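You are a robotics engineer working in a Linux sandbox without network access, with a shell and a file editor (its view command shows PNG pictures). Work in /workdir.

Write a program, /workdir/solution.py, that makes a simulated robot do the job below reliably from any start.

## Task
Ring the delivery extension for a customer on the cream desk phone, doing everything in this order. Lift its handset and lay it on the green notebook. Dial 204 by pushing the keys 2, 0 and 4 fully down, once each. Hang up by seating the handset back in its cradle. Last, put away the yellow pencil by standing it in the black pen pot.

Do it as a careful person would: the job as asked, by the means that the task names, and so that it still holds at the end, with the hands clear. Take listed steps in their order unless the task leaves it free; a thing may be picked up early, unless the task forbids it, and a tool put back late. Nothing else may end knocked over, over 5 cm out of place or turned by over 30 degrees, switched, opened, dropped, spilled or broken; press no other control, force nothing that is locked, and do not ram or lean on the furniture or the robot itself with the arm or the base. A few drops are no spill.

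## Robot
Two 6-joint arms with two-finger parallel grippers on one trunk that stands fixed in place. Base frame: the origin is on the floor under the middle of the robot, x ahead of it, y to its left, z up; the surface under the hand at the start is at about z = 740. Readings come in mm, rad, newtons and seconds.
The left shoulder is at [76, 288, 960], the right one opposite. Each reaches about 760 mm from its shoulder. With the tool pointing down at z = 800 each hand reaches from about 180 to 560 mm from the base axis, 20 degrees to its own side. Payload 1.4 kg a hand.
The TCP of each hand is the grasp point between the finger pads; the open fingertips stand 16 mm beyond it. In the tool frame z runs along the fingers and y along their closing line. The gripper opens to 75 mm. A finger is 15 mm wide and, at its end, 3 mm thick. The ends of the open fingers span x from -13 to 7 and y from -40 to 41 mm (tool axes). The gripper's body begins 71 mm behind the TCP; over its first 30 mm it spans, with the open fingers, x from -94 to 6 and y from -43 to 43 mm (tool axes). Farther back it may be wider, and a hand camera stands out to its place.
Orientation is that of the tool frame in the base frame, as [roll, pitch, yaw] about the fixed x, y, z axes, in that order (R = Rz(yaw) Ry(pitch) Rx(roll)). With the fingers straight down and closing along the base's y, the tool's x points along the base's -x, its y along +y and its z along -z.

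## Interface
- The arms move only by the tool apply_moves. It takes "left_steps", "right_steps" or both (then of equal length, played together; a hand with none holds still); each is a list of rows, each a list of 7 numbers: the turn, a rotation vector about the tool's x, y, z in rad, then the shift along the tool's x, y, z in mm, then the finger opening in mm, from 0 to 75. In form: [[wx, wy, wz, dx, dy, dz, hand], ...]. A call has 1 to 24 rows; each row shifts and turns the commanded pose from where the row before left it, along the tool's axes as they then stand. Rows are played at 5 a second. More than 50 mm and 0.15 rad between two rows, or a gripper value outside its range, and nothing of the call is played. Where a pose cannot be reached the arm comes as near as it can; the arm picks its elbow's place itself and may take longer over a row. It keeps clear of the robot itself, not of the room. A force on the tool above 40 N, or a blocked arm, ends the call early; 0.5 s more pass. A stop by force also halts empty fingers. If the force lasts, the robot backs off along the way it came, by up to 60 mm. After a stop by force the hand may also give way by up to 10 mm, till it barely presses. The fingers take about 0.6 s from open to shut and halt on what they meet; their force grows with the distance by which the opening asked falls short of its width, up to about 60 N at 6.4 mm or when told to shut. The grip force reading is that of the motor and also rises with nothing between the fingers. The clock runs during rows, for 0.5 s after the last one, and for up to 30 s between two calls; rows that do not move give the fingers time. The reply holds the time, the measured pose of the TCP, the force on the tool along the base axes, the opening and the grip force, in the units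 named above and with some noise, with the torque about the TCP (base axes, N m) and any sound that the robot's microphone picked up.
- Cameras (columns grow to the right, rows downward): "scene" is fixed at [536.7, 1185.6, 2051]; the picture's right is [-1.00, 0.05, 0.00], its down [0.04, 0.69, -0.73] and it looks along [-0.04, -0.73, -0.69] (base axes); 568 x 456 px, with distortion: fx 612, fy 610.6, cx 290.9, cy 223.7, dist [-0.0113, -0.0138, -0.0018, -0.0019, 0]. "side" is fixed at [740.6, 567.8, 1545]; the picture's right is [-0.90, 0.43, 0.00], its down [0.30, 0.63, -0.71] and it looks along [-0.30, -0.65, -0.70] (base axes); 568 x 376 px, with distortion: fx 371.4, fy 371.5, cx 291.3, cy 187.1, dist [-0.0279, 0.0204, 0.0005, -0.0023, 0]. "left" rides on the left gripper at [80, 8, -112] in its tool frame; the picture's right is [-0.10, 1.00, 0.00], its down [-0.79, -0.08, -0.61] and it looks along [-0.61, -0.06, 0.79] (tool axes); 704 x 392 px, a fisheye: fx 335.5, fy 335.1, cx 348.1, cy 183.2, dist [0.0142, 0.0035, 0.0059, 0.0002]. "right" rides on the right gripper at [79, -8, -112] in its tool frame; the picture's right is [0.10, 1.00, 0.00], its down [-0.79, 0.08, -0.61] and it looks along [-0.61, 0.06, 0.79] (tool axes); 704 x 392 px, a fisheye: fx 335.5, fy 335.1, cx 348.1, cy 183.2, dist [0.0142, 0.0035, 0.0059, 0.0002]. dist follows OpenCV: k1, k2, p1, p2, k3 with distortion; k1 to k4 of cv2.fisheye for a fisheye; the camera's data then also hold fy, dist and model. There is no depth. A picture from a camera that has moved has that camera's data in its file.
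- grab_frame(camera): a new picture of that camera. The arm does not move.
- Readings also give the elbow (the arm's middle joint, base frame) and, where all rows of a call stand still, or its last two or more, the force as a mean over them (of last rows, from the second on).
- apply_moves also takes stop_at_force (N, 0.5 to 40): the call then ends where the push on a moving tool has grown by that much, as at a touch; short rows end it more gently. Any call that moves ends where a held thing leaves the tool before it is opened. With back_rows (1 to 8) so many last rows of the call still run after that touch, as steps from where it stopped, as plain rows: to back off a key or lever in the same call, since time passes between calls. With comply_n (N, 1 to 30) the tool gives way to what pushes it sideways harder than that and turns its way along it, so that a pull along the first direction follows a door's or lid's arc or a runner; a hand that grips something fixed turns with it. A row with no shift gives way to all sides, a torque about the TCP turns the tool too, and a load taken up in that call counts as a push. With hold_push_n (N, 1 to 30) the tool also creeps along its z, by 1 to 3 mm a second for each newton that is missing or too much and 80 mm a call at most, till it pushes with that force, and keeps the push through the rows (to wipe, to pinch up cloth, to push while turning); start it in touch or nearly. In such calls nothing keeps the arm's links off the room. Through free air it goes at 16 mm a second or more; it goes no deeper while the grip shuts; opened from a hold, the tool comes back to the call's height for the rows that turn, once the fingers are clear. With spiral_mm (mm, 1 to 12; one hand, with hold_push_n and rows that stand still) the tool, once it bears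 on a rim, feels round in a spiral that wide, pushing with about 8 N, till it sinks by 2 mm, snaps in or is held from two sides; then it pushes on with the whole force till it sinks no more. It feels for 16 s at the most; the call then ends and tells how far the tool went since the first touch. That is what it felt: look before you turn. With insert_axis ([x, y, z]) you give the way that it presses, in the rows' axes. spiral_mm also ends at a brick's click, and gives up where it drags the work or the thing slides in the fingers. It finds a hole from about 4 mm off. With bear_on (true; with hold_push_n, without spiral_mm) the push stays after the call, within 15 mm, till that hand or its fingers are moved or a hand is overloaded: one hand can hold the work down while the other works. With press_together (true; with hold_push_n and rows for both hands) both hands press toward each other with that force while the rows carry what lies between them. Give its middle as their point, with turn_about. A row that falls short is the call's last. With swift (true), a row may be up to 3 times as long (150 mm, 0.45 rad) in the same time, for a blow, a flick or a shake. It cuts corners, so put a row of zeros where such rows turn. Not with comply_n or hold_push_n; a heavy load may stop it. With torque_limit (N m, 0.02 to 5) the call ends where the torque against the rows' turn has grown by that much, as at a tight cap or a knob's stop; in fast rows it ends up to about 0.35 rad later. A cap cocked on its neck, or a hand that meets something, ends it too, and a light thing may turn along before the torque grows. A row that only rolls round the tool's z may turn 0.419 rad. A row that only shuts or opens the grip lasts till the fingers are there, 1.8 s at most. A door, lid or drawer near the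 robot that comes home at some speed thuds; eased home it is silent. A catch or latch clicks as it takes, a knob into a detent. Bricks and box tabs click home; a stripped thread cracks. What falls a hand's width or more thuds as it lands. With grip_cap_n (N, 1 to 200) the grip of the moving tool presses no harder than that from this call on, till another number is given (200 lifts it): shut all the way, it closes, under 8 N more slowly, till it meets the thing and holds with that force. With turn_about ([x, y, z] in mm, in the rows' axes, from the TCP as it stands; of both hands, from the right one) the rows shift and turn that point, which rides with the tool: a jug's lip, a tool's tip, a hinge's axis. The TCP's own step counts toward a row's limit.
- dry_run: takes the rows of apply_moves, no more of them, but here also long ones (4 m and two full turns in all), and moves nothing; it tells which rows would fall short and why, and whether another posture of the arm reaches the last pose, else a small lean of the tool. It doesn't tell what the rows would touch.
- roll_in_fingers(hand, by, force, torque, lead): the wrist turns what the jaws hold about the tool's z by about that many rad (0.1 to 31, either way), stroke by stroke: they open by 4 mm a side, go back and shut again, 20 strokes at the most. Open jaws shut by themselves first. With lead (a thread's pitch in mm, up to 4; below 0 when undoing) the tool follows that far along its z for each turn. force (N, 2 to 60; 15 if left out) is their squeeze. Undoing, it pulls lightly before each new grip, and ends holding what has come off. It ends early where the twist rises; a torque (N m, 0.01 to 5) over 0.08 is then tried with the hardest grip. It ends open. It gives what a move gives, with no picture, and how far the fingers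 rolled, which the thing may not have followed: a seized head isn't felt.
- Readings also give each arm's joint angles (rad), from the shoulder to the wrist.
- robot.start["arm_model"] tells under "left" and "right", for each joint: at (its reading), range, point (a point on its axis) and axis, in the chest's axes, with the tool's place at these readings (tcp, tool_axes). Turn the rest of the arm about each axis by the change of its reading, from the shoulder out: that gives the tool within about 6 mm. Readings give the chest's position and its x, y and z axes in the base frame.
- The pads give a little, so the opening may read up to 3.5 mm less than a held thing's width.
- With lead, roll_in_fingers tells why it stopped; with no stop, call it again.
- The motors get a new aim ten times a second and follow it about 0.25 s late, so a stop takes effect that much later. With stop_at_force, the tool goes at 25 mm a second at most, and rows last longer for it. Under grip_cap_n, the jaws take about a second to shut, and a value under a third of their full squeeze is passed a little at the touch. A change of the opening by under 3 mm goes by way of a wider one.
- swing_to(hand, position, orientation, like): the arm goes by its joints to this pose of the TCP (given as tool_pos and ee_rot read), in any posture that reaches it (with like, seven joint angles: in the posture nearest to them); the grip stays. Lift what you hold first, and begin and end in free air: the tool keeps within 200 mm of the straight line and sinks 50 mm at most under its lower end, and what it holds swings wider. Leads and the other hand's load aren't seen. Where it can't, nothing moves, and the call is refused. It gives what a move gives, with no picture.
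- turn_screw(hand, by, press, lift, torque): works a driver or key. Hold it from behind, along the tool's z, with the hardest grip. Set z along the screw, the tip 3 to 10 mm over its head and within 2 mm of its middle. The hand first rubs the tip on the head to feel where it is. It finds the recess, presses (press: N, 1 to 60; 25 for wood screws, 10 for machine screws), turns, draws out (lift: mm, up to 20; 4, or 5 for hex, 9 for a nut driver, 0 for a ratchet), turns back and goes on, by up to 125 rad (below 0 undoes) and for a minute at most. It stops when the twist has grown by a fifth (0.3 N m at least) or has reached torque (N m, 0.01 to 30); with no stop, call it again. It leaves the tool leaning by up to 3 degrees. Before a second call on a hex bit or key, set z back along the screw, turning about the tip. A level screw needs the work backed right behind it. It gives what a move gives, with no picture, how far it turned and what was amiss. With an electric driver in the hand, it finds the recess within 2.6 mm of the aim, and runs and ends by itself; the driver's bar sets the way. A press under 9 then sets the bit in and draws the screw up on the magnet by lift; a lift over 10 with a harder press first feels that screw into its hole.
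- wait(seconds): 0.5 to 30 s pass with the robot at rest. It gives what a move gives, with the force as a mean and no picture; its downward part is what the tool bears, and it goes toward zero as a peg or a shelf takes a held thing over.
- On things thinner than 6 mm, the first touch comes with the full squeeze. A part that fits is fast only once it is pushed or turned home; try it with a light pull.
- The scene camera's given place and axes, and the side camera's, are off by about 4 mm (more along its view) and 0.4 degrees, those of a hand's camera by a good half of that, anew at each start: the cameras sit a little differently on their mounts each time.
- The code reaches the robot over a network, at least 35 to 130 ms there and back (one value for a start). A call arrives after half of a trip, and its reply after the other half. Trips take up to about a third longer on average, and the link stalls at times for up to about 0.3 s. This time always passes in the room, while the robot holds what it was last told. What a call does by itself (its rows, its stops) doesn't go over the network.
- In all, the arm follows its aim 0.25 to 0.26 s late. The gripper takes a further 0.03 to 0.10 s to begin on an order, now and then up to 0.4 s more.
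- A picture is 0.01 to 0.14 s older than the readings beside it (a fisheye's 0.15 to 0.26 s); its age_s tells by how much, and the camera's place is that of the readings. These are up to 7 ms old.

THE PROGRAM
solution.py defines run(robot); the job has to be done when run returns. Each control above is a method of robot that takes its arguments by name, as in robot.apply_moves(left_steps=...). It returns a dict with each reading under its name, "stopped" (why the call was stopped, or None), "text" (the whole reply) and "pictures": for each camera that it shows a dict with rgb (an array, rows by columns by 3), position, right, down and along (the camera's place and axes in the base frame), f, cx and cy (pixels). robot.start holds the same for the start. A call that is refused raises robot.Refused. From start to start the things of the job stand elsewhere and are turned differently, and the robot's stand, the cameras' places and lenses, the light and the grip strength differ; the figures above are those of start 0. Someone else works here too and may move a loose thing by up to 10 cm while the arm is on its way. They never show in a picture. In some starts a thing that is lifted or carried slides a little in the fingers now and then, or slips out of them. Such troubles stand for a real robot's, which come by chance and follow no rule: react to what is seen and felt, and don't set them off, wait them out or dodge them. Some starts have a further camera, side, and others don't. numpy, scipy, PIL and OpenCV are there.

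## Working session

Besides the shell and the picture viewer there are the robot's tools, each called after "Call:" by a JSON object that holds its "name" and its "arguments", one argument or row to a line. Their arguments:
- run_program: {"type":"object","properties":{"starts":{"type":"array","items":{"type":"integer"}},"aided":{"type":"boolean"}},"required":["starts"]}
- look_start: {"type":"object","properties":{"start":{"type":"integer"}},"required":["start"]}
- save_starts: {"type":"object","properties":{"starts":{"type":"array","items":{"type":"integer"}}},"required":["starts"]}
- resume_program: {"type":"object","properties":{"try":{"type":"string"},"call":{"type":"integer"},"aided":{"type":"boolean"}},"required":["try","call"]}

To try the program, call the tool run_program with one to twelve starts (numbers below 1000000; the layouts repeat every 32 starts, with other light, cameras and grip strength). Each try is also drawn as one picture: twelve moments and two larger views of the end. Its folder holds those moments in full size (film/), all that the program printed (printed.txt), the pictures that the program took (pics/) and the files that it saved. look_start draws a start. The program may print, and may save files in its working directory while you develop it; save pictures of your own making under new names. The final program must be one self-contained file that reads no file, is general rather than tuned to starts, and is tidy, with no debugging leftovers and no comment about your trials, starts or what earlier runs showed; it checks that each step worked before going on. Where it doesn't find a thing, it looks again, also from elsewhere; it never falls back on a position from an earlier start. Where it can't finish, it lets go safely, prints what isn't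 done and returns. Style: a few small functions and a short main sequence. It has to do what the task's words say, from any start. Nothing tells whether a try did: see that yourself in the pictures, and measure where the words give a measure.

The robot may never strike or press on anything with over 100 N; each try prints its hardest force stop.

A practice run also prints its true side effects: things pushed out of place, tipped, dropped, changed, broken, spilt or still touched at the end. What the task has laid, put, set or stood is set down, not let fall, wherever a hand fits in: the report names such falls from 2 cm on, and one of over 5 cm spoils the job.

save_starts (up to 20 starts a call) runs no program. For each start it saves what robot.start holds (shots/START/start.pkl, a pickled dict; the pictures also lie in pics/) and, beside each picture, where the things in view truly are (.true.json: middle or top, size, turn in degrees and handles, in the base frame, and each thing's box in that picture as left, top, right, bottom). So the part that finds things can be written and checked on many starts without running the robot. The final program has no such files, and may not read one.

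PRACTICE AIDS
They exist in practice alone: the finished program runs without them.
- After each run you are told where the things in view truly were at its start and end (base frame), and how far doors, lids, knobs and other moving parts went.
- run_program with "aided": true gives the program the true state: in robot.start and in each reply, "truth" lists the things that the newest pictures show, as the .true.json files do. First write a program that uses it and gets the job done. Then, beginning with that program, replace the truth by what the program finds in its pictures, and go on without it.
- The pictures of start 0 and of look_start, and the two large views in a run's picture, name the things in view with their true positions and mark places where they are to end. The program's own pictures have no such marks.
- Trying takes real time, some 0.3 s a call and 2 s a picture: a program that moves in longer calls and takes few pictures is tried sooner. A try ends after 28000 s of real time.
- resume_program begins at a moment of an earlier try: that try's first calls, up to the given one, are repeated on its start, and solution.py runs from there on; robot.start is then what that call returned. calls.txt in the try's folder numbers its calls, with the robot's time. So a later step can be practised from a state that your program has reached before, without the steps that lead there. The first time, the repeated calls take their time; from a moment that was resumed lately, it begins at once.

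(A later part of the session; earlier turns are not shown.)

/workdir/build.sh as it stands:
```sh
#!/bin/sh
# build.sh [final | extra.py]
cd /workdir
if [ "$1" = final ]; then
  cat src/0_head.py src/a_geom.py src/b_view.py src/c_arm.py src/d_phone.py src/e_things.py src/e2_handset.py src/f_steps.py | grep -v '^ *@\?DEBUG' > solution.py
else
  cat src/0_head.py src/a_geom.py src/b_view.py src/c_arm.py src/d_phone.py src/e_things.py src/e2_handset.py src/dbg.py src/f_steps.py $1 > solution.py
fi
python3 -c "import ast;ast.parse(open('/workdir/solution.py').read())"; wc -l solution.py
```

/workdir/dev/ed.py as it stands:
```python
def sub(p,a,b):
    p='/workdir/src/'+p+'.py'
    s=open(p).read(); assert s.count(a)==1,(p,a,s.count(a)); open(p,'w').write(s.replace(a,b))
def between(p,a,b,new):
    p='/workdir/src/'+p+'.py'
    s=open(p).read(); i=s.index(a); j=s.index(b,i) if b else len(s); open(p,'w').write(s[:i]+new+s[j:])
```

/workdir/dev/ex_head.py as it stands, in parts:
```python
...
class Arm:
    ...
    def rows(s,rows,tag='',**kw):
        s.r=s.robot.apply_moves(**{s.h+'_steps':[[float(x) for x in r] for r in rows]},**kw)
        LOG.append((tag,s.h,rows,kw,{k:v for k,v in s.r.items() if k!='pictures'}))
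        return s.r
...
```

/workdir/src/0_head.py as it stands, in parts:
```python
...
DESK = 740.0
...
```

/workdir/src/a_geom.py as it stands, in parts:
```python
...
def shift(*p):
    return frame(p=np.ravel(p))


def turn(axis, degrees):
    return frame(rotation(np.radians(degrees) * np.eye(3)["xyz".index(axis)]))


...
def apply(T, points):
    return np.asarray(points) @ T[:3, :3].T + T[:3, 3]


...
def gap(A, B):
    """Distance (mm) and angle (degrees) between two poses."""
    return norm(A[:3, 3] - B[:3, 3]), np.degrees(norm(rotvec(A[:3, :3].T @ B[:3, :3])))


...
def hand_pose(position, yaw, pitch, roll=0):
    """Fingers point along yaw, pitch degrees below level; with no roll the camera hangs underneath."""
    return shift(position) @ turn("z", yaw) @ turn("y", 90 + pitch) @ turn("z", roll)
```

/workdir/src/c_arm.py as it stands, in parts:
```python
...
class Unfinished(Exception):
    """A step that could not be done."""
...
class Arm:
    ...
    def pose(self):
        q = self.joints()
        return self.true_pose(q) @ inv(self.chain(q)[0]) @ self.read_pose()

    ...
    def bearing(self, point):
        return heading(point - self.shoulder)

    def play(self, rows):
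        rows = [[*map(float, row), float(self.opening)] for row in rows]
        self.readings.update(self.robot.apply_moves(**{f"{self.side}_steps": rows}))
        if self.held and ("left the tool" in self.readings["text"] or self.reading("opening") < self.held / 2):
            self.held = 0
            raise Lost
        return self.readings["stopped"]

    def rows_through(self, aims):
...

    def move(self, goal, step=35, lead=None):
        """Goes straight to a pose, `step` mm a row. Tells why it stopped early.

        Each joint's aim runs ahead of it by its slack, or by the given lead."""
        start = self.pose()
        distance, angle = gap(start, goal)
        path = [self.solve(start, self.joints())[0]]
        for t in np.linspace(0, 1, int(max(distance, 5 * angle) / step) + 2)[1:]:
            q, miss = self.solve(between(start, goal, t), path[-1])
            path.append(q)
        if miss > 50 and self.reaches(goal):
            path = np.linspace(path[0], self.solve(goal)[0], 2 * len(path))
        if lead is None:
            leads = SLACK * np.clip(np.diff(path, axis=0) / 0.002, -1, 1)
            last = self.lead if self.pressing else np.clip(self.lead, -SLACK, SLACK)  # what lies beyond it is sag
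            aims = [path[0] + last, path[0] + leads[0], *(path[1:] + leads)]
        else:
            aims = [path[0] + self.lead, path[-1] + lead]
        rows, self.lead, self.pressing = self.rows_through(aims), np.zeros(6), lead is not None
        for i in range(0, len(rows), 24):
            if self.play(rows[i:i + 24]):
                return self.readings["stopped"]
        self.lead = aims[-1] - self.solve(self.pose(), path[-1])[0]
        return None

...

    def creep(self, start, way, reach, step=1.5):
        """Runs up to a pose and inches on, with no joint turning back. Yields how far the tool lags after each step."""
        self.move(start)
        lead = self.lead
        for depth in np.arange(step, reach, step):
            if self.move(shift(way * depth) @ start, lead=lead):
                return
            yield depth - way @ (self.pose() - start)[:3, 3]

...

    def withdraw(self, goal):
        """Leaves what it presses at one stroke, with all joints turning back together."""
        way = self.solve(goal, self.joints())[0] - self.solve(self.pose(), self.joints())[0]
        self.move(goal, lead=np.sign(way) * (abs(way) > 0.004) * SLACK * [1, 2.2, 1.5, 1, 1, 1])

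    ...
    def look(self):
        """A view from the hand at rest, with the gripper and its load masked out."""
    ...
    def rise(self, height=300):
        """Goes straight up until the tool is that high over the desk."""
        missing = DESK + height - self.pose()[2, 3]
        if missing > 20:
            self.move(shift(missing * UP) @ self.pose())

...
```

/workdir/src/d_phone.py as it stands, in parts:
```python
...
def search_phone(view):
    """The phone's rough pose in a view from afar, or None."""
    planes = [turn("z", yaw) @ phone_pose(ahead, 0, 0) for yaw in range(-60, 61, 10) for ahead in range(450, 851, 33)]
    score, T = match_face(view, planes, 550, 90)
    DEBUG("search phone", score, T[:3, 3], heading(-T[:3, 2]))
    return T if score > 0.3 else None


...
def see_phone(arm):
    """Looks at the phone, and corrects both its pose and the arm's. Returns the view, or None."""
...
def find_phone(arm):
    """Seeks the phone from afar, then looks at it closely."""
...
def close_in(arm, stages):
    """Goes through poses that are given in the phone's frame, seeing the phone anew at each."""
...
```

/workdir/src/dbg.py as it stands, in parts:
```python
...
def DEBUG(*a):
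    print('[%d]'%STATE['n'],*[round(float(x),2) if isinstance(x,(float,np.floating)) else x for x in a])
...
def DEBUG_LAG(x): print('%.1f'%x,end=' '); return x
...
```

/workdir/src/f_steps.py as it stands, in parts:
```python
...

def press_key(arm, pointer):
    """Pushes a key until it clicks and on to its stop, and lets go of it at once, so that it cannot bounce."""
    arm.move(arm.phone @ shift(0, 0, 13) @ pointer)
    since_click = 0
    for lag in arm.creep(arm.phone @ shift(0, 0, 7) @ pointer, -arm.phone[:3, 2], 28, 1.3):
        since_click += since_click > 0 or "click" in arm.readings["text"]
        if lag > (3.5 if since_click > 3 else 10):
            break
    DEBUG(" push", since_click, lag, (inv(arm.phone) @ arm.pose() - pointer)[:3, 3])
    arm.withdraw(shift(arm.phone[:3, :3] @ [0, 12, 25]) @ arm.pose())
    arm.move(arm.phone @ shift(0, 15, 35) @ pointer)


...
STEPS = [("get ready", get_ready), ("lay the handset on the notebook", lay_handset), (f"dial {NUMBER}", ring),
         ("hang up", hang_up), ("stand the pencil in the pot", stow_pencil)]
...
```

```bash
cd /workdir; cat src/0_head.py src/d_phone.py
```

```text
"""Ring extension 204 on the desk phone, hang up, and put the pencil in its pot.

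Lengths are in mm and angles in degrees; a pose is a 4 x 4 matrix in the base frame.
"""
from collections import namedtuple
from contextlib import suppress
from itertools import pairwise, product
from types import SimpleNamespace

import cv2
import numpy as np
from numpy.linalg import inv, norm
from scipy import ndimage
from scipy.optimize import least_squares
from scipy.spatial.transform import Rotation

DESK = 740.0
DESK_FRONT = 240


# ---------------------------------------------------------------- the phone
# Its frame sits on top of the 5 key: x to the right, y up the face, z out of it.

SLOPE = 50
KEYS = {name: (21.0 * (i % 3 - 1), 18.5 * (1 - i // 3)) for i, name in enumerate("123456789*0#")}
SIDE_KEYS = [(-52.2, 18.5), (-52.2, -9.5), (55.1, 18.5), (55.1, -9.5), (55.1, -37)]
DARK_PATCHES = ([(x, y, 7.7, 5.8, 0, 1.4) for x, y in KEYS.values()]
                + [(x, y, 10.9, 6.2, 0, 1.4) for x, y in SIDE_KEYS]
                + [(1.9, 106.9, 55.4, 32.3, 2.1, 0)])  # keys and display: middle, half size, top, height
BEZEL = 57.2


def phone_pose(x, y, yaw):
    return shift(x, y, DESK + 70) @ turn("z", yaw - 90) @ turn("x", SLOPE)


def face_outline(eye):
    points, normals = [(x, BEZEL, -2.2) for x in np.linspace(-60, 65, 16)], [(0, -1, 0)] * 16
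    for x, y, a, b, top, height in DARK_PATCHES:
        for nx, ny in [(1, 0), (-1, 0), (0, 1), (0, -1)]:
            z = top - height * (nx * (eye[0] - x) + ny * (eye[1] - y) > 0)
            for t in np.linspace(-0.6, 0.6, 3) if height else np.linspace(-0.92, 0.92, 14):
                points.append((x + a * (nx + t * abs(ny)), y + b * (ny + t * abs(nx)), z))
                normals.append((nx, ny, 0))
    return np.array(points), np.array(normals), np.cross(normals, [0, 0, 1])


def face_brightness(x, y):
    shade = np.where(y > BEZEL, 0.3, 1.0)
    for cx, cy, a, b, _, height in DARK_PATCHES:
        inside = np.clip((a - abs(x - cx)) / 3 + 0.5, 0, 1) * np.clip((b - abs(y - cy)) / 3 + 0.5, 0, 1)
        shade -= (0.7 if height else 0.3) * inside
    return shade


def fine_pattern(image):
    """An image less most of its local mean, and zero where it is unseen."""
    seen = np.isfinite(image)
    mean = ndimage.gaussian_filter(np.nan_to_num(image), 3) / (ndimage.gaussian_filter(1.0 * seen, 3) + 1e-6)
    return np.float32(np.nan_to_num(image - mean))


def match_face(view, planes, across, along, cell=3):
    """The place in one of the planes that looks most like the phone's face: how much so, and its pose."""
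    i, j = int(across / cell), int(along / cell)
    x, y = np.meshgrid(np.arange(-22 - i, 23 + i) * cell, np.arange(-16 - j, 50 + j) * cell)
    pattern = fine_pattern(face_brightness(x[j:-j, i:-i], y[j:-j, i:-i]))
    image, trials = cv2.GaussianBlur(view.light, (0, 0), 1.0), []
    for T in planes:
        flat = fine_pattern(view.read(image, view.project(np.dstack([x, y, 0 * x]), T)))
        energy = cv2.matchTemplate(flat**2 + 0.2, np.ones_like(pattern), cv2.TM_CCORR)
        _, score, _, at = cv2.minMaxLoc(cv2.matchTemplate(flat, pattern, cv2.TM_CCORR) / np.sqrt(energy) / norm(pattern))
        trials.append((score, T @ shift((at[0] - i) * cell, (at[1] - j) * cell, 0)))
    return max(trials, key=lambda trial: trial[0])


def search_phone(view):
    """The phone's rough pose in a view from afar, or None."""
    planes = [turn("z", yaw) @ phone_pose(ahead, 0, 0) for yaw in range(-60, 61, 10) for ahead in range(450, 851, 33)]
    score, T = match_face(view, planes, 550, 90)
    DEBUG("search phone", score, T[:3, 3], heading(-T[:3, 2]))
    return T if score > 0.3 else None


def track_phone(view, guess):
    """The phone's exact pose in a close view, or None."""
    planes = [guess @ turn("z", roll) @ shift(0, 0, depth) for roll in (-5, 0, 5) for depth in range(-60, 61, 10)]
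    for wide in (False, True):
        T = match_face(view, planes, 90, 90)[1] if wide else guess
        T, agree, seen = fit_edges(view, view.light, T, face_outline, (4, 4, 3, 2, 1.5), (8, 8, 8, 20, 20, 20))
        DEBUG("track", wide, agree, seen)
        if agree >= max(60, 0.75 * seen):
            return T
    return None


def see_phone(arm):
    """Looks at the phone, and corrects both its pose and the arm's. Returns the view, or None."""
    view = arm.look()
    T = track_phone(view, arm.phone)
    if T is None:
        return None
    arm.phone = arm.calibrate(T, DESK + 70, phone_pose(0, 0, 0)[2, :3])
    view.pose = arm.pose() @ arm.mount
    DEBUG_PHONE(arm, view)
    return view


def find_phone(arm):
    """Seeks the phone from afar, then looks at it closely."""
    arm.rise(240)
    for aside, yaw in [(0.8, 0), (1, 35), (0.4, -25), (0.6, 10)]:
        side = np.sign(arm.shoulder[1])
        arm.move(hand_pose([290, aside * arm.shoulder[1], DESK + 340], side * yaw, 52))
        arm.phone = search_phone(arm.look())
        if arm.phone is not None:
            middle = apply(arm.phone, [0, 45, 0])
            yaw = arm.bearing(middle)
            arm.move(hand_pose(apply(turn("z", yaw), [370, 0, 0]) + [*arm.shoulder[:2], DESK + 260], yaw, 70))
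            if view := see_phone(arm):
                return view
    raise Unfinished("the phone was not found")


def close_in(arm, stages):
    """Goes through poses that are given in the phone's frame, seeing the phone anew at each."""
    for _ in range(3):
        for stage in stages:
            expected = inv(arm.phone)
            arm.settle(arm.phone @ stage, 2.5)
            tool = arm.pose()
            view = see_phone(arm)
            if view is None or gap(expected @ tool, inv(arm.phone) @ arm.pose())[0] > 20:
                break
        else:
            return view
        if view is None:
            arm.move(arm.pose() @ shift(0, 0, -80))
            find_phone(arm)
    raise Unfinished("the phone could not be kept in sight")


def read_display(arm, view):
    x, y = np.meshgrid(np.arange(-48.0, 52), np.arange(80.0, 134))
    return view.read(view.light, view.project(np.dstack([x, y, 0 * x + 2]), arm.phone))


def digits_shown(display):
    """How many digits the phone has taken; 4 if it shows a longer notice than the answer to a call.

    The display scales its line to fit, so the letters' height tells how long the line is."""
    rows = np.nanmean(display**2, axis=1)
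    weights = np.nan_to_num((rows - np.nanmin(rows)) / (np.nanmax(rows) - np.nanmin(rows)) - 0.1).clip(0)
    height = np.sqrt(12 * np.cov(np.arange(len(rows)), aweights=weights, ddof=0))
    DEBUG("text height", height)
    return np.sum(height < np.array([31, 23.5, 17.5, 12.1]))


def likeness(a, b):
    """How alike the lettering is in two readings of the display, from -1 to 1."""
    a, b = (text - np.nanmean(text, axis=1, keepdims=True) for text in (a[12:-12, 8:-8], b[12:-12, 8:-8]))
    seen = np.isfinite(a + b)
    return np.corrcoef(a[seen], b[seen])[0, 1] if seen.mean() > 0.2 else np.nan
```

```bash
cd /workdir; cat src/a_geom.py src/b_view.py src/dbg.py; cat dev/ed.py dev/sm.sh dev/an.sh dev/ps.sh
```

```text
# ---------------------------------------------------------------- geometry

def rotation(vector):
    return Rotation.from_rotvec(vector).as_matrix()


def rotvec(R):
    return Rotation.from_matrix(R).as_rotvec()


def frame(R=np.eye(3), p=(0, 0, 0)):
    T = np.eye(4)
    T[:3, :3], T[:3, 3] = R, p
    return T


def shift(*p):
    return frame(p=np.ravel(p))


def turn(axis, degrees):
    return frame(rotation(np.radians(degrees) * np.eye(3)["xyz".index(axis)]))


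def twist(x):
    return frame(rotation(x[:3]), x[3:6])


def apply(T, points):
    return np.asarray(points) @ T[:3, :3].T + T[:3, 3]


def unit(v):
    return v / (norm(v, axis=-1, keepdims=True) + 1e-12)


def gap(A, B):
    """Distance (mm) and angle (degrees) between two poses."""
    return norm(A[:3, 3] - B[:3, 3]), np.degrees(norm(rotvec(A[:3, :3].T @ B[:3, :3])))


def between(A, B, t):
    return frame(A[:3, :3] @ rotation(t * rotvec(A[:3, :3].T @ B[:3, :3])), (1 - t) * A[:3, 3] + t * B[:3, 3])


def heading(v):
    return np.degrees(np.arctan2(v[1], v[0]))


def hand_pose(position, yaw, pitch, roll=0):
    """Fingers point along yaw, pitch degrees below level; with no roll the camera hangs underneath."""
    return shift(position) @ turn("z", yaw) @ turn("y", 90 + pitch) @ turn("z", roll)


# ---------------------------------------------------------------- pictures

def camera_pose(picture):
    axes = np.column_stack([picture["right"], picture["down"], picture["along"]])
    return frame(Rotation.from_matrix(axes).as_matrix(), picture["position"])


class View:
    """A picture and the place of its camera. What `hidden` masks counts as unseen."""

    def __init__(self, picture, pose=None):
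        self.picture = picture
        self.pose = camera_pose(picture) if pose is None else pose
        self.rgb = picture["rgb"].astype(np.float32)
        self.light = np.sqrt(self.rgb.mean(axis=2))
        self.hidden = np.zeros(self.light.shape, np.uint8)

    def project(self, points, T=np.eye(4)):
        """Pixels of points that are given in the frame T."""
        p, d = self.picture, self.picture["dist"]
        x, y, z = np.moveaxis(apply(inv(self.pose) @ T, points), -1, 0)
        if p["model"] == "fisheye":
            r = np.hypot(x, y) + 1e-9
            t = np.arctan2(r, z)
            k = t * (1 + t**2 * (d[0] + t**2 * (d[1] + t**2 * (d[2] + t**2 * d[3])))) / r
            a, b = k * x, k * y
        else:
            x, y = np.clip([x, y] / np.maximum(z, 1), -1.2, 1.2)
            s = x * x + y * y
            k = 1 + s * (d[0] + s * (d[1] + s * d[4]))
            a = k * x + 2 * d[2] * x * y + d[3] * (s + 2 * x * x)
            b = k * y + 2 * d[3] * x * y + d[2] * (s + 2 * y * y)
        return np.stack([p["f"] * a + p["cx"], p["fy"] * b + p["cy"]], axis=-1)

    def read(self, image, pixels):
        """Values of a grey or colour image at pixels; NaN where they are hidden or outside."""
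        if image.ndim == 3:
            return np.stack([self.read(image[..., i], pixels) for i in range(3)], axis=-1)
        image = np.where(self.hidden, np.nan, image)
        return ndimage.map_coordinates(image, [pixels[..., 1], pixels[..., 0]], order=1, cval=np.nan)

    def hide(self, points, T, margin=5):
        hull = cv2.convexHull(np.int32(self.project(points, T).clip(-3000, 3000)))
        cv2.fillConvexPoly(self.hidden, hull, 1)
        cv2.polylines(self.hidden, [hull], True, 1, 2 * margin)


def find_edges(view, image, T, points, normals, tangents, reach):
    """Seeks a rise of a grey image, or any change of a colour image, along each normal, up to `reach` mm away.

    Returns which points have one, its pixel and the direction across it."""
    steps = np.arange(-24, 25) * reach / 14
    profiles = view.read(image, view.project(points[:, None] + normals[:, None] * steps[:, None], T))
    slopes = ndimage.gaussian_filter1d(profiles, 4, axis=1, order=1, truncate=2.4)[:, 10:-10]
    if image.ndim == 3:
        slopes = norm(slopes, axis=2)
    seen = np.isfinite(slopes).all(axis=1)
    slopes = np.nan_to_num(slopes)
    best = slopes[:, 1:-1].argmax(axis=1) + 1
    a, b, c = (slopes[np.arange(len(points)), best + i] for i in (-1, 0, 1))
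    found = seen & (b >= np.maximum(a, c)) & (b > 0.2 * np.percentile(b[seen], 75) if seen.any() else False)
    offsets = (best - 14 + np.clip(0.5 * (a - c) / (a - 2 * b + c - 1e-9), -1, 1)) * reach / 14
    edge = points + normals * offsets[:, None]
    pixels = view.project(edge, T)
    return seen, found, pixels, unit(view.project(edge + tangents, T) - pixels)[:, ::-1] * [1, -1]


def fit_edges(view, image, T, outline, reaches, spread, within=0.8):
    """Moves the pose T until the model's outline lies on the picture's edges.

    `outline` gives points, normals and tangents as seen from an eye in the model's frame; `spread`
    tells how far T may be off (degrees about, then mm along its axes). Returns the pose, the number
    of points that agree with it, and the number in view."""
    scale = np.r_[np.radians(spread[:3]), spread[3:]]
    x = np.zeros(6)
    for reach in reaches:
        pose = T @ twist(x * scale)
        points, normals, tangents = outline(apply(inv(pose), view.pose[:3, 3]))
        seen, found, pixels, across = find_edges(view, image, pose, points, normals, tangents, reach)
        if found.sum() < 8:
            return T, 0, seen.sum()

        def misses(x):
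            return np.sum((view.project(points[found], T @ twist(x * scale)) - pixels[found]) * across[found], axis=1)

        soft = max(0.4, reach / 4)
        x = least_squares(lambda x: np.r_[np.arcsinh(misses(x) / soft), x], x, loss="cauchy", f_scale=2, max_nfev=30).x
    return T @ twist(x * scale), np.sum(abs(misses(x)) < within), seen.sum()


import pickle
np.set_printoptions(precision=1, suppress=True, linewidth=170)
LOG=[]; VIEWS=[]; STATE={'truth':{}, 'n':0, 'moves':[]}
NAMES={'green notebook':'notebook','yellow pencil':'pencil','pen pot':'pen pot','handset':'coaching phone handset'}
OUT=open('debug.txt','w')
_print=print
def print(*a,**k):
    _print(*a,**k,file=OUT,flush=True)
def DEBUG(*a):
    print('[%d]'%STATE['n'],*[round(float(x),2) if isinstance(x,(float,np.floating)) else x for x in a])
def DEBUG_MOVE(arm,d,a): STATE['moves'].append((STATE['n'],round(float(d),1),round(float(a),1)))
def DEBUG_LAG(x): print('%.1f'%x,end=' '); return x
def DEBUG_VIEW(arm,view):
    VIEWS.append(dict(n=STATE['n'],side=arm.side,picture=view.picture,pose=view.pose.copy(),hidden=view.hidden.copy(),tool=arm.pose(),phone=arm.phone,truth=dict(STATE['truth']),opening=float(arm.reading('opening'))))
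def true_phone():
    t=STATE['truth'].get('coaching phone cradle')
    if t:
        yaw=t['yaw']+90; c=apply(shift(t['top'])@turn('z',yaw),[-32.6,-103,0]); return phone_pose(c[0],c[1],yaw)
def DEBUG_PHONE(arm,view):
    VIEWS[-1].update(pose=view.pose.copy(),tool=arm.pose(),phone=arm.phone)
    P=true_phone()
    DEBUG(arm.side,'offs',np.degrees(arm.offsets),arm.base,'phone',arm.phone[:3,3] if P is None else (arm.phone-P)[:3,3],round(heading(-arm.phone[:3,2]),1))
def DEBUG_THING(tag,thing,score,pose):
    t=STATE['truth'].get(NAMES.get(thing.name))
    DEBUG(tag,thing.name,score,None if pose is None else (pose[:2,3].round().tolist(),round(heading(pose[:3,0]))),t and (t['centre'],t['yaw'],t['tilt']))
def DEBUG_TRUTH(tag,name):
    t=STATE['truth'].get(NAMES.get(name,name)); DEBUG(tag,name,t and (t['centre'],t['yaw'],t['tilt']))
def true_handset(t): return shift(t['centre'])@turn('z',t['yaw']+90)@turn('y',-t['tilt'])@shift(0,0,-19.5)
def DEBUG_HANDSET(tag,score,T):
    t=STATE['truth'].get('coaching phone handset'); e=None
    if t:
        Tt=true_handset(t); D=shift(0,0,-27)@inv(Tt)@T@shift(0,0,27); e=np.r_[D[:3,3],np.degrees(rotvec(D[:3,:3]))]
    DEBUG(tag,'handset',score,T[:3,3],round(heading(T[:3,0])),round(np.degrees(np.arcsin(T[2,0]))),'err',e)
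def DEBUG_HELD(arm, grasp, name="handset"):
    if not STATE['truth']: return
    arm.look()
    if name=="handset": return DEBUG_HANDSET('held',float(arm.reading('opening')),arm.pose() @ inv(grasp))
    T = arm.pose() @ inv(grasp) @ shift(91, 0, 3.5)
    DEBUG_TRUTH(f"held {arm.reading('opening')} est {T[:3, 3]} {heading(T[:3, 0]):.0f} {np.degrees(np.arcsin(T[2, 0])):.0f}", name)
def DEBUG_RUN(f):
    def g(robot):
        try: f(Spy(robot))
        except Exception:
            import traceback; print(traceback.format_exc()); _print(traceback.format_exc())
        finally: save()
    return g
class Spy:
    def __init__(s,r):
        s.r=r; s.start=r.start; s.Refused=r.Refused; s.note(r.start)
    def note(s,out):
        for t in out.get('truth') or []: STATE['truth'][t['name']]=t
    def __getattr__(s,n):
        def f(**k):
            out=getattr(s.r,n)(**k); STATE['n']+=1; s.note(out)
            LOG.append((n,k,{a:b for a,b in out.items() if a!='pictures' or k.get('camera') in ('scene','side')}))
            extra=[x for x in out['text'].split('\n') if not x.startswith(('time','left_','right_','chest','taken','stops so')) and 'joints allow' not in x]
            if extra or out['stopped']: DEBUG('  !',out.get('time'),out['stopped'],extra)
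            return out
        return f
def save(): pickle.dump(dict(log=LOG,views=VIEWS,moves=STATE['moves']),open('log.pkl','wb'))
def sub(p,a,b):
    p='/workdir/src/'+p+'.py'
    s=open(p).read(); assert s.count(a)==1,(p,a,s.count(a)); open(p,'w').write(s.replace(a,b))
def between(p,a,b,new):
    p='/workdir/src/'+p+'.py'
    s=open(p).read(); i=s.index(a); j=s.index(b,i) if b else len(s); open(p,'w').write(s[:i]+new+s[j:])
#!/bin/sh
# sm.sh run  -> condensed log
sed -E 's/^(-?[0-9]+\.[0-9] )+//' /workdir/runs/$1/debug.txt | grep -v "track\| offs \|overview\|chose\|search phone\|heard: click\|align" | cut -c1-${2:-170}
#!/bin/sh
# an.sh NNN -> one line a start
for r in /workdir/runs/$1_*; do
 sed -E 's/^(-?[0-9]+\.[0-9] )+//' $r/debug.txt | awk -v r=${r##*start} '
 /  ! / && !/heard: click/ {e=e" !"$5$6$7$8}
 /Not done|Traceback/ {e=e" NOTDONE"}
 /search handset/ {e=e" search"}
 /\] take / {t=t" "$3}
 / push / {p=p" "$3"/"$4}
 /\] hold / {h=h" "$3"/"$5"/"$7}
 /seated\?/ {s=s" "$3"/"$4"/"$5}
 /\] display/ {d=d" "$3}
 /in pot\?/ {y=y" "$4"/"$5}
 /near handset/ {n=n" "$4}
 /over pen/ {o=o" "$5}
 END {print r": take"t" |push"p" |near"n" |hold"h" |seat"s" |disp"d" |over"o" |pot"y e}'
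done
cd /workdir
for r in runs/$1_*; do echo $r ok $(grep -c "CYCLE.*OK" $r/debug.txt); grep "BAD\|Trace\|Not done\|Error" $r/debug.txt | cut -c1-120 | head -12; 
grep " push " $r/debug.txt | python3 -c "
import sys,re,numpy as np
np.set_printoptions(precision=1,suppress=True)
A=np.array([list(map(float,re.findall(r'-?\d+\.?\d*',l.split('push')[1]))) for l in sys.stdin]); print(len(A),*[np.percentile(A,p,axis=0) for p in (0,50,100)])"; done
```

```bash
cd /workdir; cat src/e_things.py src/e2_handset.py; cat dev/ex7.py dev/ex8.py dev/ex9.py; ls; ls tries 2>/dev/null | tail -5
```

```text
# ---------------------------------------------------------------- things on the desk
# A thing's frame sits on the desk under its middle, with x along its length.

Thing = namedtuple("Thing", "name length width heights tint least_score")


def greenness(rgb):
    r, g, b = np.moveaxis(rgb, -1, 0)
    return np.clip((g - np.maximum(r, b)) / (g + 0.05) / 0.16 - 0.2, 0, 1)


def yellowness(rgb):
    r, g, b = np.moveaxis(rgb, -1, 0)
    return np.clip((np.minimum(r, g) - b - 0.6 * np.maximum(0, r - 1.5 * g)) / (r + 0.15) / 0.22 - 0.15, 0, 1)


def darkness(rgb):
    return np.clip((0.55 - rgb.mean(axis=-1)) / 0.2, 0, 1)


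NOTEBOOK = Thing("green notebook", 210, 155, [13], greenness, 0.4)
PENCIL = Thing("yellow pencil", 164, 8, [4], yellowness, 0.55)
POT = Thing("pen pot", 78, 78, [0, 45, 92], darkness, 0.55)


def plan_view(view, image, x, y, height):
    """An image as it lies on a level plane over the desk."""
    return view.read(image, view.project(np.dstack([x, y, 0 * x + DESK + height])))


def balanced(view):
    """The picture's colours as fractions of the desk's."""
    x, y = np.mgrid[280:680:8, -450:450:8]
    colours = plan_view(view, view.rgb, x, y, 0).reshape(-1, 3)
    colours = colours[np.isfinite(colours[:, 0])]
    if len(colours) < 50:
        return view.rgb / 200
    return view.rgb / np.median(colours[colours.sum(axis=1) >= np.percentile(colours.sum(axis=1), 60)], axis=0)


def mean_over(image, weights):
    return cv2.filter2D(image, -1, weights / weights.sum(), borderType=cv2.BORDER_CONSTANT)


def spot(view, thing, near, half=(250, 250), cell=2):
    """Where a view best shows a thing, in a field round a pose: how well (0 to 1), and its pose."""
    x, y = np.meshgrid(*(np.arange(m - h, m + h, cell) for m, h in zip(near[:2, 3], half)), indexing="ij")
    tint = thing.tint(balanced(view))
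    shape = np.fmin.reduce([plan_view(view, tint, x, y, height) for height in thing.heights])
    unseen, shape = np.float32(np.isnan(shape)), np.float32(np.nan_to_num(shape))
    shape = ndimage.white_tophat(shape, int((1.4 * thing.width + 12) / cell))
    radius = int(np.hypot(thing.length, thing.width) / 2 + 25) // cell
    a, b = np.mgrid[-radius:radius + 1, -radius:radius + 1] * cell
    best = (0, near)
    for yaw in np.radians(np.arange(0, 180, 2.5)):
        outside = np.maximum(abs(a * np.cos(yaw) + b * np.sin(yaw)) - thing.length / 2,
                             abs(b * np.cos(yaw) - a * np.sin(yaw)) - thing.width / 2)
        inside = np.clip(0.5 - outside / cell, 0, 1)
        rim = np.clip(1 - abs(outside - 9) / 9, 0, 1)
        scores = (mean_over(shape + 0.3 * unseen, inside) - mean_over(shape, rim)) * (x > DESK_FRONT)
        at = np.unravel_index(scores.argmax(), scores.shape)
        if scores[at] > best[0]:
            best = (scores[at], shift(x[at], y[at], DESK) @ turn("z", np.degrees(yaw)))
    return best


def overviews(arm):
    """Views of the desk, one after the other: from the fixed cameras, then from the hand."""
    for camera in ("scene", "side"):
        if camera in arm.robot.start["pictures"]:
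            yield View(arm.robot.grab_frame(camera=camera)["pictures"][camera])
    for x, y in [(400, 0.4), (400, -0.2), (400, 1.1), (560, 0.7), (560, 0)]:
        yield arm.look_down(np.array([x, y * arm.shoulder[1], DESK]), 440)


def inspect(arm, thing, guess):
    """Looks down on a thing from close by. Returns its pose, or None."""
    for _ in range(3):
        score, pose = spot(arm.look_down(guess[:3, 3]), thing, guess)
        DEBUG_THING("inspect", thing, score, pose)
        if score < 0.35:
            return None
        if score > thing.least_score and gap(pose, guess)[0] < 45:
            return pose
        guess = pose
    return None


def find(arm, thing):
    arm.rise()
    arm.grip(75)
    for view in overviews(arm):
        score, guess = spot(view, thing, shift(450, 0.6 * arm.shoulder[1], DESK), (270, 400), 3)
        DEBUG_THING("overview", thing, score, guess)
        if score > 0.28 and (pose := inspect(arm, thing, guess)) is not None:
            return pose
    raise Unfinished(f"the {thing.name} was not found")


# ---------------------------------------------------------------- seeing the handset
# Its frame sits under its middle, level with what it rests on, with x toward the earpiece.

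CRADLE = shift(-103, 46.5, -3.4) @ turn("z", 90)
HANDSET_BOX = np.array([*product(range(-102, 103, 34), (-25, 25), (0, 39))])


def arch(x):
    """The height of the handset's back."""
    return 38.5 - 13.6 * (x / 98) ** 2


def handset_outline(eye):
    """Each point is on the upper or the lower edge, whichever the eye sees farther out."""
    pairs, normals = [], []
    for side in (1, -1):
        for x in np.linspace(-88, 88, 23):
            lower = (x, side * 23.8, 7) if abs(x) > 58 else (x, side * 21.8, arch(x) - 10.7)
            pairs.append([(x, side * 21.8, arch(x)), lower])
            normals.append((0, side, 0))
        for y in np.linspace(-15, 15, 8):
            pairs.append([(side * 97.3, y, 28), (side * 97.3, y, 7)])
            normals.append((side, 0, 0))
    pairs, normals = np.array(pairs), np.array(normals)
    outward = np.arctan2(np.sum((pairs - eye) * normals[:, None], axis=2), eye[2] - pairs[..., 2])
    return pairs[np.arange(len(pairs)), outward.argmax(axis=1)], normals, np.cross(normals, UP)


def fit_handset(view, guess, spread=(1, 3, 4, 8, 8, 3)):
    """How much of a plain, pale handset a view shows near a pose (0 to 1), and its exact pose."""
    T, agree, seen = fit_edges(view, np.sqrt(view.rgb), guess, handset_outline, (8, 6, 4, 3, 2), spread, 1.0)
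    back = np.array([(x, y, arch(x)) for x in range(-88, 89, 2) for y in (-13, 0, 13)])
    light = view.read(view.light / np.percentile(view.light, 80), view.project(back, T)).reshape(-1, 3)
    marked = (abs(np.diff(light, axis=0)) > 0.04) | (light[1:] < 0.6)
    sunk = T[2, 3] < DESK - 12
    return agree / max(seen, 40) - 2 * marked.mean() - 0.5 * sunk, T


def see_hold(arm, grasp):
    """The grasp as it is now: the handset may have tipped or sunk between the fingers."""
    arm.load = []
    view, tool, pivot = arm.look(), arm.pose(), shift(grasp[:3, 3])
    rim = np.array([(x, side * 21.8, arch(x), 0, side, 0) for side in (1, -1) for x in range(-70, 93, 2)]
                   + [(97.3, y, 28, 1, 0, 1) for y in range(-16, 17, 2)])
    holds = [pivot @ turn("y", tip) @ shift(0, 0, sunk) @ inv(pivot) @ grasp
             for tip, sunk in product(range(-20, 16), range(-10, 13))]
    pixels, beyond = (view.project([apply(inv(hold), points) for hold in holds], tool)
                      for points in (rim[:, :3], rim[:, :3] + rim[:, 3:]))
    image, across = cv2.GaussianBlur(np.sqrt(view.rgb), (0, 0), 1), 2 * unit(beyond - pixels)
    edges = np.tanh(norm(view.read(image, pixels + across) - view.read(image, pixels - across), axis=-1) / 1.5)
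    contrast = np.nan_to_num(edges, nan=0.6).mean(axis=1) - [gap(hold, grasp)[1] / 300 for hold in holds]
    hold = holds[contrast.argmax()] if contrast.max() > 0.65 else grasp
    DEBUG("hold", contrast.max(), "tip", np.degrees(rotvec((grasp @ inv(hold))[:3, :3])[1]), "sunk", (hold - grasp)[2, 3])
    arm.load = apply(inv(hold), HANDSET_BOX)
    return hold


def handset_guesses(view, near, facing):
    """The likeliest poses near a point: lying any way, or with the earpiece propped up on the phone."""
    places = np.mgrid[-180:181:5, -180:181:5, 0:1].reshape(3, -1).T + [*near[:2], DESK + 4]
    points, normals, _ = (part[::2] for part in handset_outline(1e4 * UP))
    points[:, 2] = arch(points[:, 0])
    image, trials = cv2.GaussianBlur(view.light, (0, 0), 1.0), []
    for yaw, tilt in [*product(range(0, 180, 5), [0]), *product(facing + np.arange(-30, 31, 5), (12, 24, 36))]:
        T = turn("z", yaw) @ shift(-90, 0, 0) @ turn("y", -tilt) @ shift(90, 0, 0)
        outer, inner, core = (view.read(image, view.project(places[:, None] + apply(T, points + out * normals)))
                              for out in (4, -4, -12))
        scores = np.nansum(np.tanh(abs(inner - outer) / 0.6) - np.tanh(abs(inner - core) / 0.6), axis=1)
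        trials.append((scores.max(), shift(places[scores.argmax()]) @ T))
    guesses = []
    for _, T in sorted(trials, key=lambda trial: -trial[0]):
        if all(gap(T, other)[0] > 15 or gap(T, other)[1] > 15 for other in guesses):
            guesses.append(T)
    return guesses[:6]


def search_handset(arm, last):
    """The handset's likeliest pose in views from three sides, taken where it was last and then farther afield."""
    facing = heading(-arm.phone[:3, 2])
    for offset in [(-40, 0, 0), (-180, 0, 0), (-60, 160, 0), (-60, -160, 0)]:
        point = apply(shift(*last[:2, 3], DESK + 20) @ turn("z", facing), offset)
        views = [arm.look_down(point, aside=aside) for aside in (-28, 0, 28)]
        trials = []
        for guess in [T for view in views for T in handset_guesses(view, point, facing)]:
            best, second, _ = sorted((fit_handset(view, guess) for view in views), key=lambda fit: -fit[0])
            trials.append(((best[0] + second[0]) / 2, best[1]))
        score, T = max(trials, key=lambda trial: trial[0])
        DEBUG_HANDSET("search", score, T)
        if score > 0.55:
            return T if T[:3, 0] @ (last @ turn("z", -15))[:3, 0] > 0 else T @ turn("z", 180)
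    raise Unfinished("the handset was not found")

# experiment: a forced slip on the way, to exercise the recovery
_pn, _pc = put_on_notebook, put_in_cradle
def _code(arm): return int(arm.robot.start['pictures']['scene']['f']*1000)
def _slip(arm, goal, f):
    STATE['slipped']=True
    if f: arm.move(between(arm.pose(), goal, f),25)
    DEBUG('FORCED SLIP',f,arm.pose()[:3,3])
    arm.grip(52); arm.grip(0); DEBUG_TRUTH('fell','handset')
    raise Lost
def put_on_notebook(job):
    arm=job.arm
    if not STATE.get('slipped') and _code(arm)%3:
        _slip(arm, shift(80*UP)@resting_pose(job)@job.held_by, [0,0.15,0.3,0.45,0.6,0.8,1][_code(arm)%7])
    _pn(job)
def put_in_cradle(job):
    arm=job.arm
    if not STATE.get('slipped'):
        _slip(arm, arm.phone@CRADLE@shift(18,0,80)@job.grasp, [0,0.15,0.3,0.45,0.6,0.8,1][_code(arm)%7])
    _pc(job)

# experiment: stale poses, a tipped hold and a pencil slip, to exercise the recovery
_pn, _td, _tp, _pp = put_on_notebook, take_from_desk, take_pencil, put_in_pot
def _code(arm): return int(arm.robot.start['pictures']['scene']['f']*10+0.5)
def _once(name):
    first=name not in STATE; STATE[name]=1; return first
def _jog(arm,k,d=90):
    a=(_code(arm)*k)%360; return shift(apply(turn('z',a),[d,0,0]))
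def put_on_notebook(job):
    if _code(job.arm)%2 and _once('nb'):
        J=_jog(job.arm,7); 
        if resting_pose(job.arm,J@job.notebook,job.grasp) is not None and (J@job.notebook)[0,3]<480:
            job.notebook=J@job.notebook; DEBUG('FAULT notebook',J[:2,3])
    _pn(job)
def take_from_desk(job):
    if job.place=='notebook' and _code(job.arm)%2==0 and _once('hs'):
        J=_jog(job.arm,11,60); job.handset=J@job.handset; DEBUG('FAULT handset',J[:2,3])
    elif job.place=='notebook' and _once('tip'):
        tip=[6,-6,12][_code(job.arm)%3]; DEBUG('FAULT tip',tip)
        pv=shift(job.grasp[:3,3]); true=job.held_by
        job.held_by=pv@turn('y',tip)@inv(pv)@true
        try: _td(job)
        finally: job.held_by=true
        return
    _td(job)
def take_pencil(arm,pencil,grasp):
    if _code(arm)%2==0 and _once('pe'):
        J=shift(-30,60,0); pencil=J@pencil; DEBUG('FAULT pencil',J[:2,3])
    _tp(arm,pencil,grasp)
def put_in_pot(arm,pot,pinch):
    if _code(arm)%2 and _once('slip'):
        arm.move(shift(0,-20*(_code(arm)%5),20*(_code(arm)%7))@arm.pose()); DEBUG('FAULT slip',arm.pose()[:3,3])
        arm.grip(14); arm.grip(0); raise Lost
    if _once('pot'):
        J=_jog(arm,13); pot=J@pot; DEBUG('FAULT pot',J[:2,3])
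    _pp(arm,pot,pinch)

# experiment: stale poses, a tipped hold and a pencil slip, to exercise the recovery
_pn, _td, _tp, _pp = put_on_notebook, take_from_desk, take_pencil, put_in_pot
def _code(arm): return int(arm.robot.start['pictures']['scene']['f']*10+0.5)
def _once(name):
    first=name not in STATE; STATE[name]=1; return first
def _jog(arm,k,d=90):
    a=(_code(arm)*k)%360; return shift(apply(turn('z',a),[d,0,0]))
def put_on_notebook(job):
    if _once('nb'):
        J=_jog(job.arm,7); 
        if resting_pose(job.arm,J@job.notebook,job.grasp) is not None and (J@job.notebook)[0,3]<480:
            job.notebook=J@job.notebook; DEBUG('FAULT notebook',J[:2,3])
    _pn(job)
def take_from_desk(job):
    if job.place=='notebook' and _code(job.arm)%3==0 and _once('hs'):
        J=_jog(job.arm,11,60); job.handset=J@job.handset; DEBUG('FAULT handset',J[:2,3])
    elif False:
        tip=[6,-6,12][_code(job.arm)%3]; DEBUG('FAULT tip',tip)
        pv=shift(job.grasp[:3,3]); true=job.held_by
        job.held_by=pv@turn('y',tip)@inv(pv)@true
        try: _td(job)
        finally: job.held_by=true
        return
    _td(job)
def take_pencil(arm,pencil,grasp):
    if False:
        J=shift(-30,60,0); pencil=J@pencil; DEBUG('FAULT pencil',J[:2,3])
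    _tp(arm,pencil,grasp)
def put_in_pot(arm,pot,pinch):
    if _once('slip'):
        arm.move(shift(0,-20*(_code(arm)%5),20*(_code(arm)%7))@arm.pose()); DEBUG('FAULT slip',arm.pose()[:3,3])
        arm.grip(14); arm.grip(0); raise Lost
    if _once('pot'):
        J=_jog(arm,13); pot=J@pot; DEBUG('FAULT pot',J[:2,3])
    _pp(arm,pot,pinch)
build.sh
dev
pics
runs
shots
solution.py
src
start0
```

```bash
cd /workdir; python3 - <<'E'
import sys; sys.path.insert(0,'dev')
from ed import *
sub('c_arm','''    def move(self, goal, step=35, lead=None):
        """Goes straight to a pose, `step` mm a row. Tells why it stopped early.

        Each joint's aim runs ahead of it by its slack, or by the given lead."""
''','''    def move(self, goal, step=35, lead=None, rows=1):
        """Goes straight to a pose, `step` mm a row. Tells why it stopped early.

        Each joint's aim runs ahead of it by its slack; or else by the given lead, which it gets in so many rows."""
''')
sub('c_arm','aims = [path[0] + self.lead, path[-1] + lead]','aims = np.linspace(path[0] + self.lead, path[-1] + lead, rows + 1)')
sub('c_arm','''        rows, self.lead, self.pressing = self.rows_through(aims), np.zeros(6), lead is not None
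        for i in range(0, len(rows), 24):
            if self.play(rows[i:i + 24]):
''','''        steps, self.lead, self.pressing = self.rows_through(aims), np.zeros(6), lead is not None
        for i in range(0, len(steps), 24):
            if self.play(steps[i:i + 24]):
''')
between('c_arm','    def creep(','    def withdraw(','''    def creep(self, start, way, reach, rows=1):
        """Runs up to a pose and inches on, with no joint turning back. Yields how far the tool lags after each step."""
        self.move(start)
        lead = self.lead
        for depth in range(2, reach, 2):
            if self.move(shift(way * depth) @ start, lead=lead, rows=rows):
                return
            yield depth - way @ (self.pose() - start)[:3, 3]

    def touch(self, start, way, reach, give=4):
        """Inches on until something holds the tool up."""
        for lag in self.creep(start, way, reach):
            DEBUG_LAG(lag)
            if lag > give:
                break

''')
between('f_steps','def press_key(','    DEBUG(" push"','''def press_key(arm, pointer):
    """Pushes a key slowly until it clicks and on to its stop, and lets go of it at once, so that it does not bounce."""
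    arm.move(arm.phone @ shift(0, 0, 13) @ pointer)
    since_click = 0
    for lag in arm.creep(arm.phone @ shift(0, 0, 7) @ pointer, -arm.phone[:3, 2], 28, rows=8):
        since_click += since_click > 0 or "click" in arm.readings["text"]
        if lag > (3.5 if since_click > 1 else 10):
            break
''')
between('d_phone','def find_phone(','def close_in(','''def find_phone(arm):
    """Seeks the phone from afar, then looks at it closely; also askew, as the fingers or their load may hide it."""
    arm.rise(240)
    for aside, yaw in [(0.8, 0), (1, 35), (0.4, -25), (0.6, 10)]:
        side = np.sign(arm.shoulder[1])
        arm.move(hand_pose([290, aside * arm.shoulder[1], DESK + 340], side * yaw, 52))
        arm.phone = search_phone(arm.look())
        if arm.phone is None:
            continue
        yaw = arm.bearing(apply(arm.phone, [0, 45, 0]))
        vantage = apply(turn("z", yaw), [370, 0, 0]) + [*arm.shoulder[:2], DESK + 260]
        for askew in (0, 45, -45):
            arm.move(hand_pose(vantage, yaw + askew, 70))
            if view := see_phone(arm):
                return view
    raise Unfinished("the phone was not found")


''')
E
cat > dev/ex15.py <<'E'

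# experiment: find the phone anew with the handset in the hand and with shut fingers
_low, _key = lower_into_cradle, key_in
def _refind(arm, tag):
    old=arm.phone; back=arm.pose()
    arm.move(arm.pose() @ shift(0, 0, -80))
    DEBUG('REFIND', tag); find_phone(arm); DEBUG('REFOUND', tag, gap(old, arm.phone))
def lower_into_cradle(job):
    if 'a' not in STATE: STATE['a']=1; _refind(job.arm,'held')
    return _low(job)
def key_in(job, arm, pointer, digits):
    if 'b' not in STATE and digits==1: STATE['b']=1; _refind(arm,'shut')
    return _key(job, arm, pointer, digits)
del STEPS[4:]
E
./build.sh dev/ex15.py
```

```text
1281 solution.py
```

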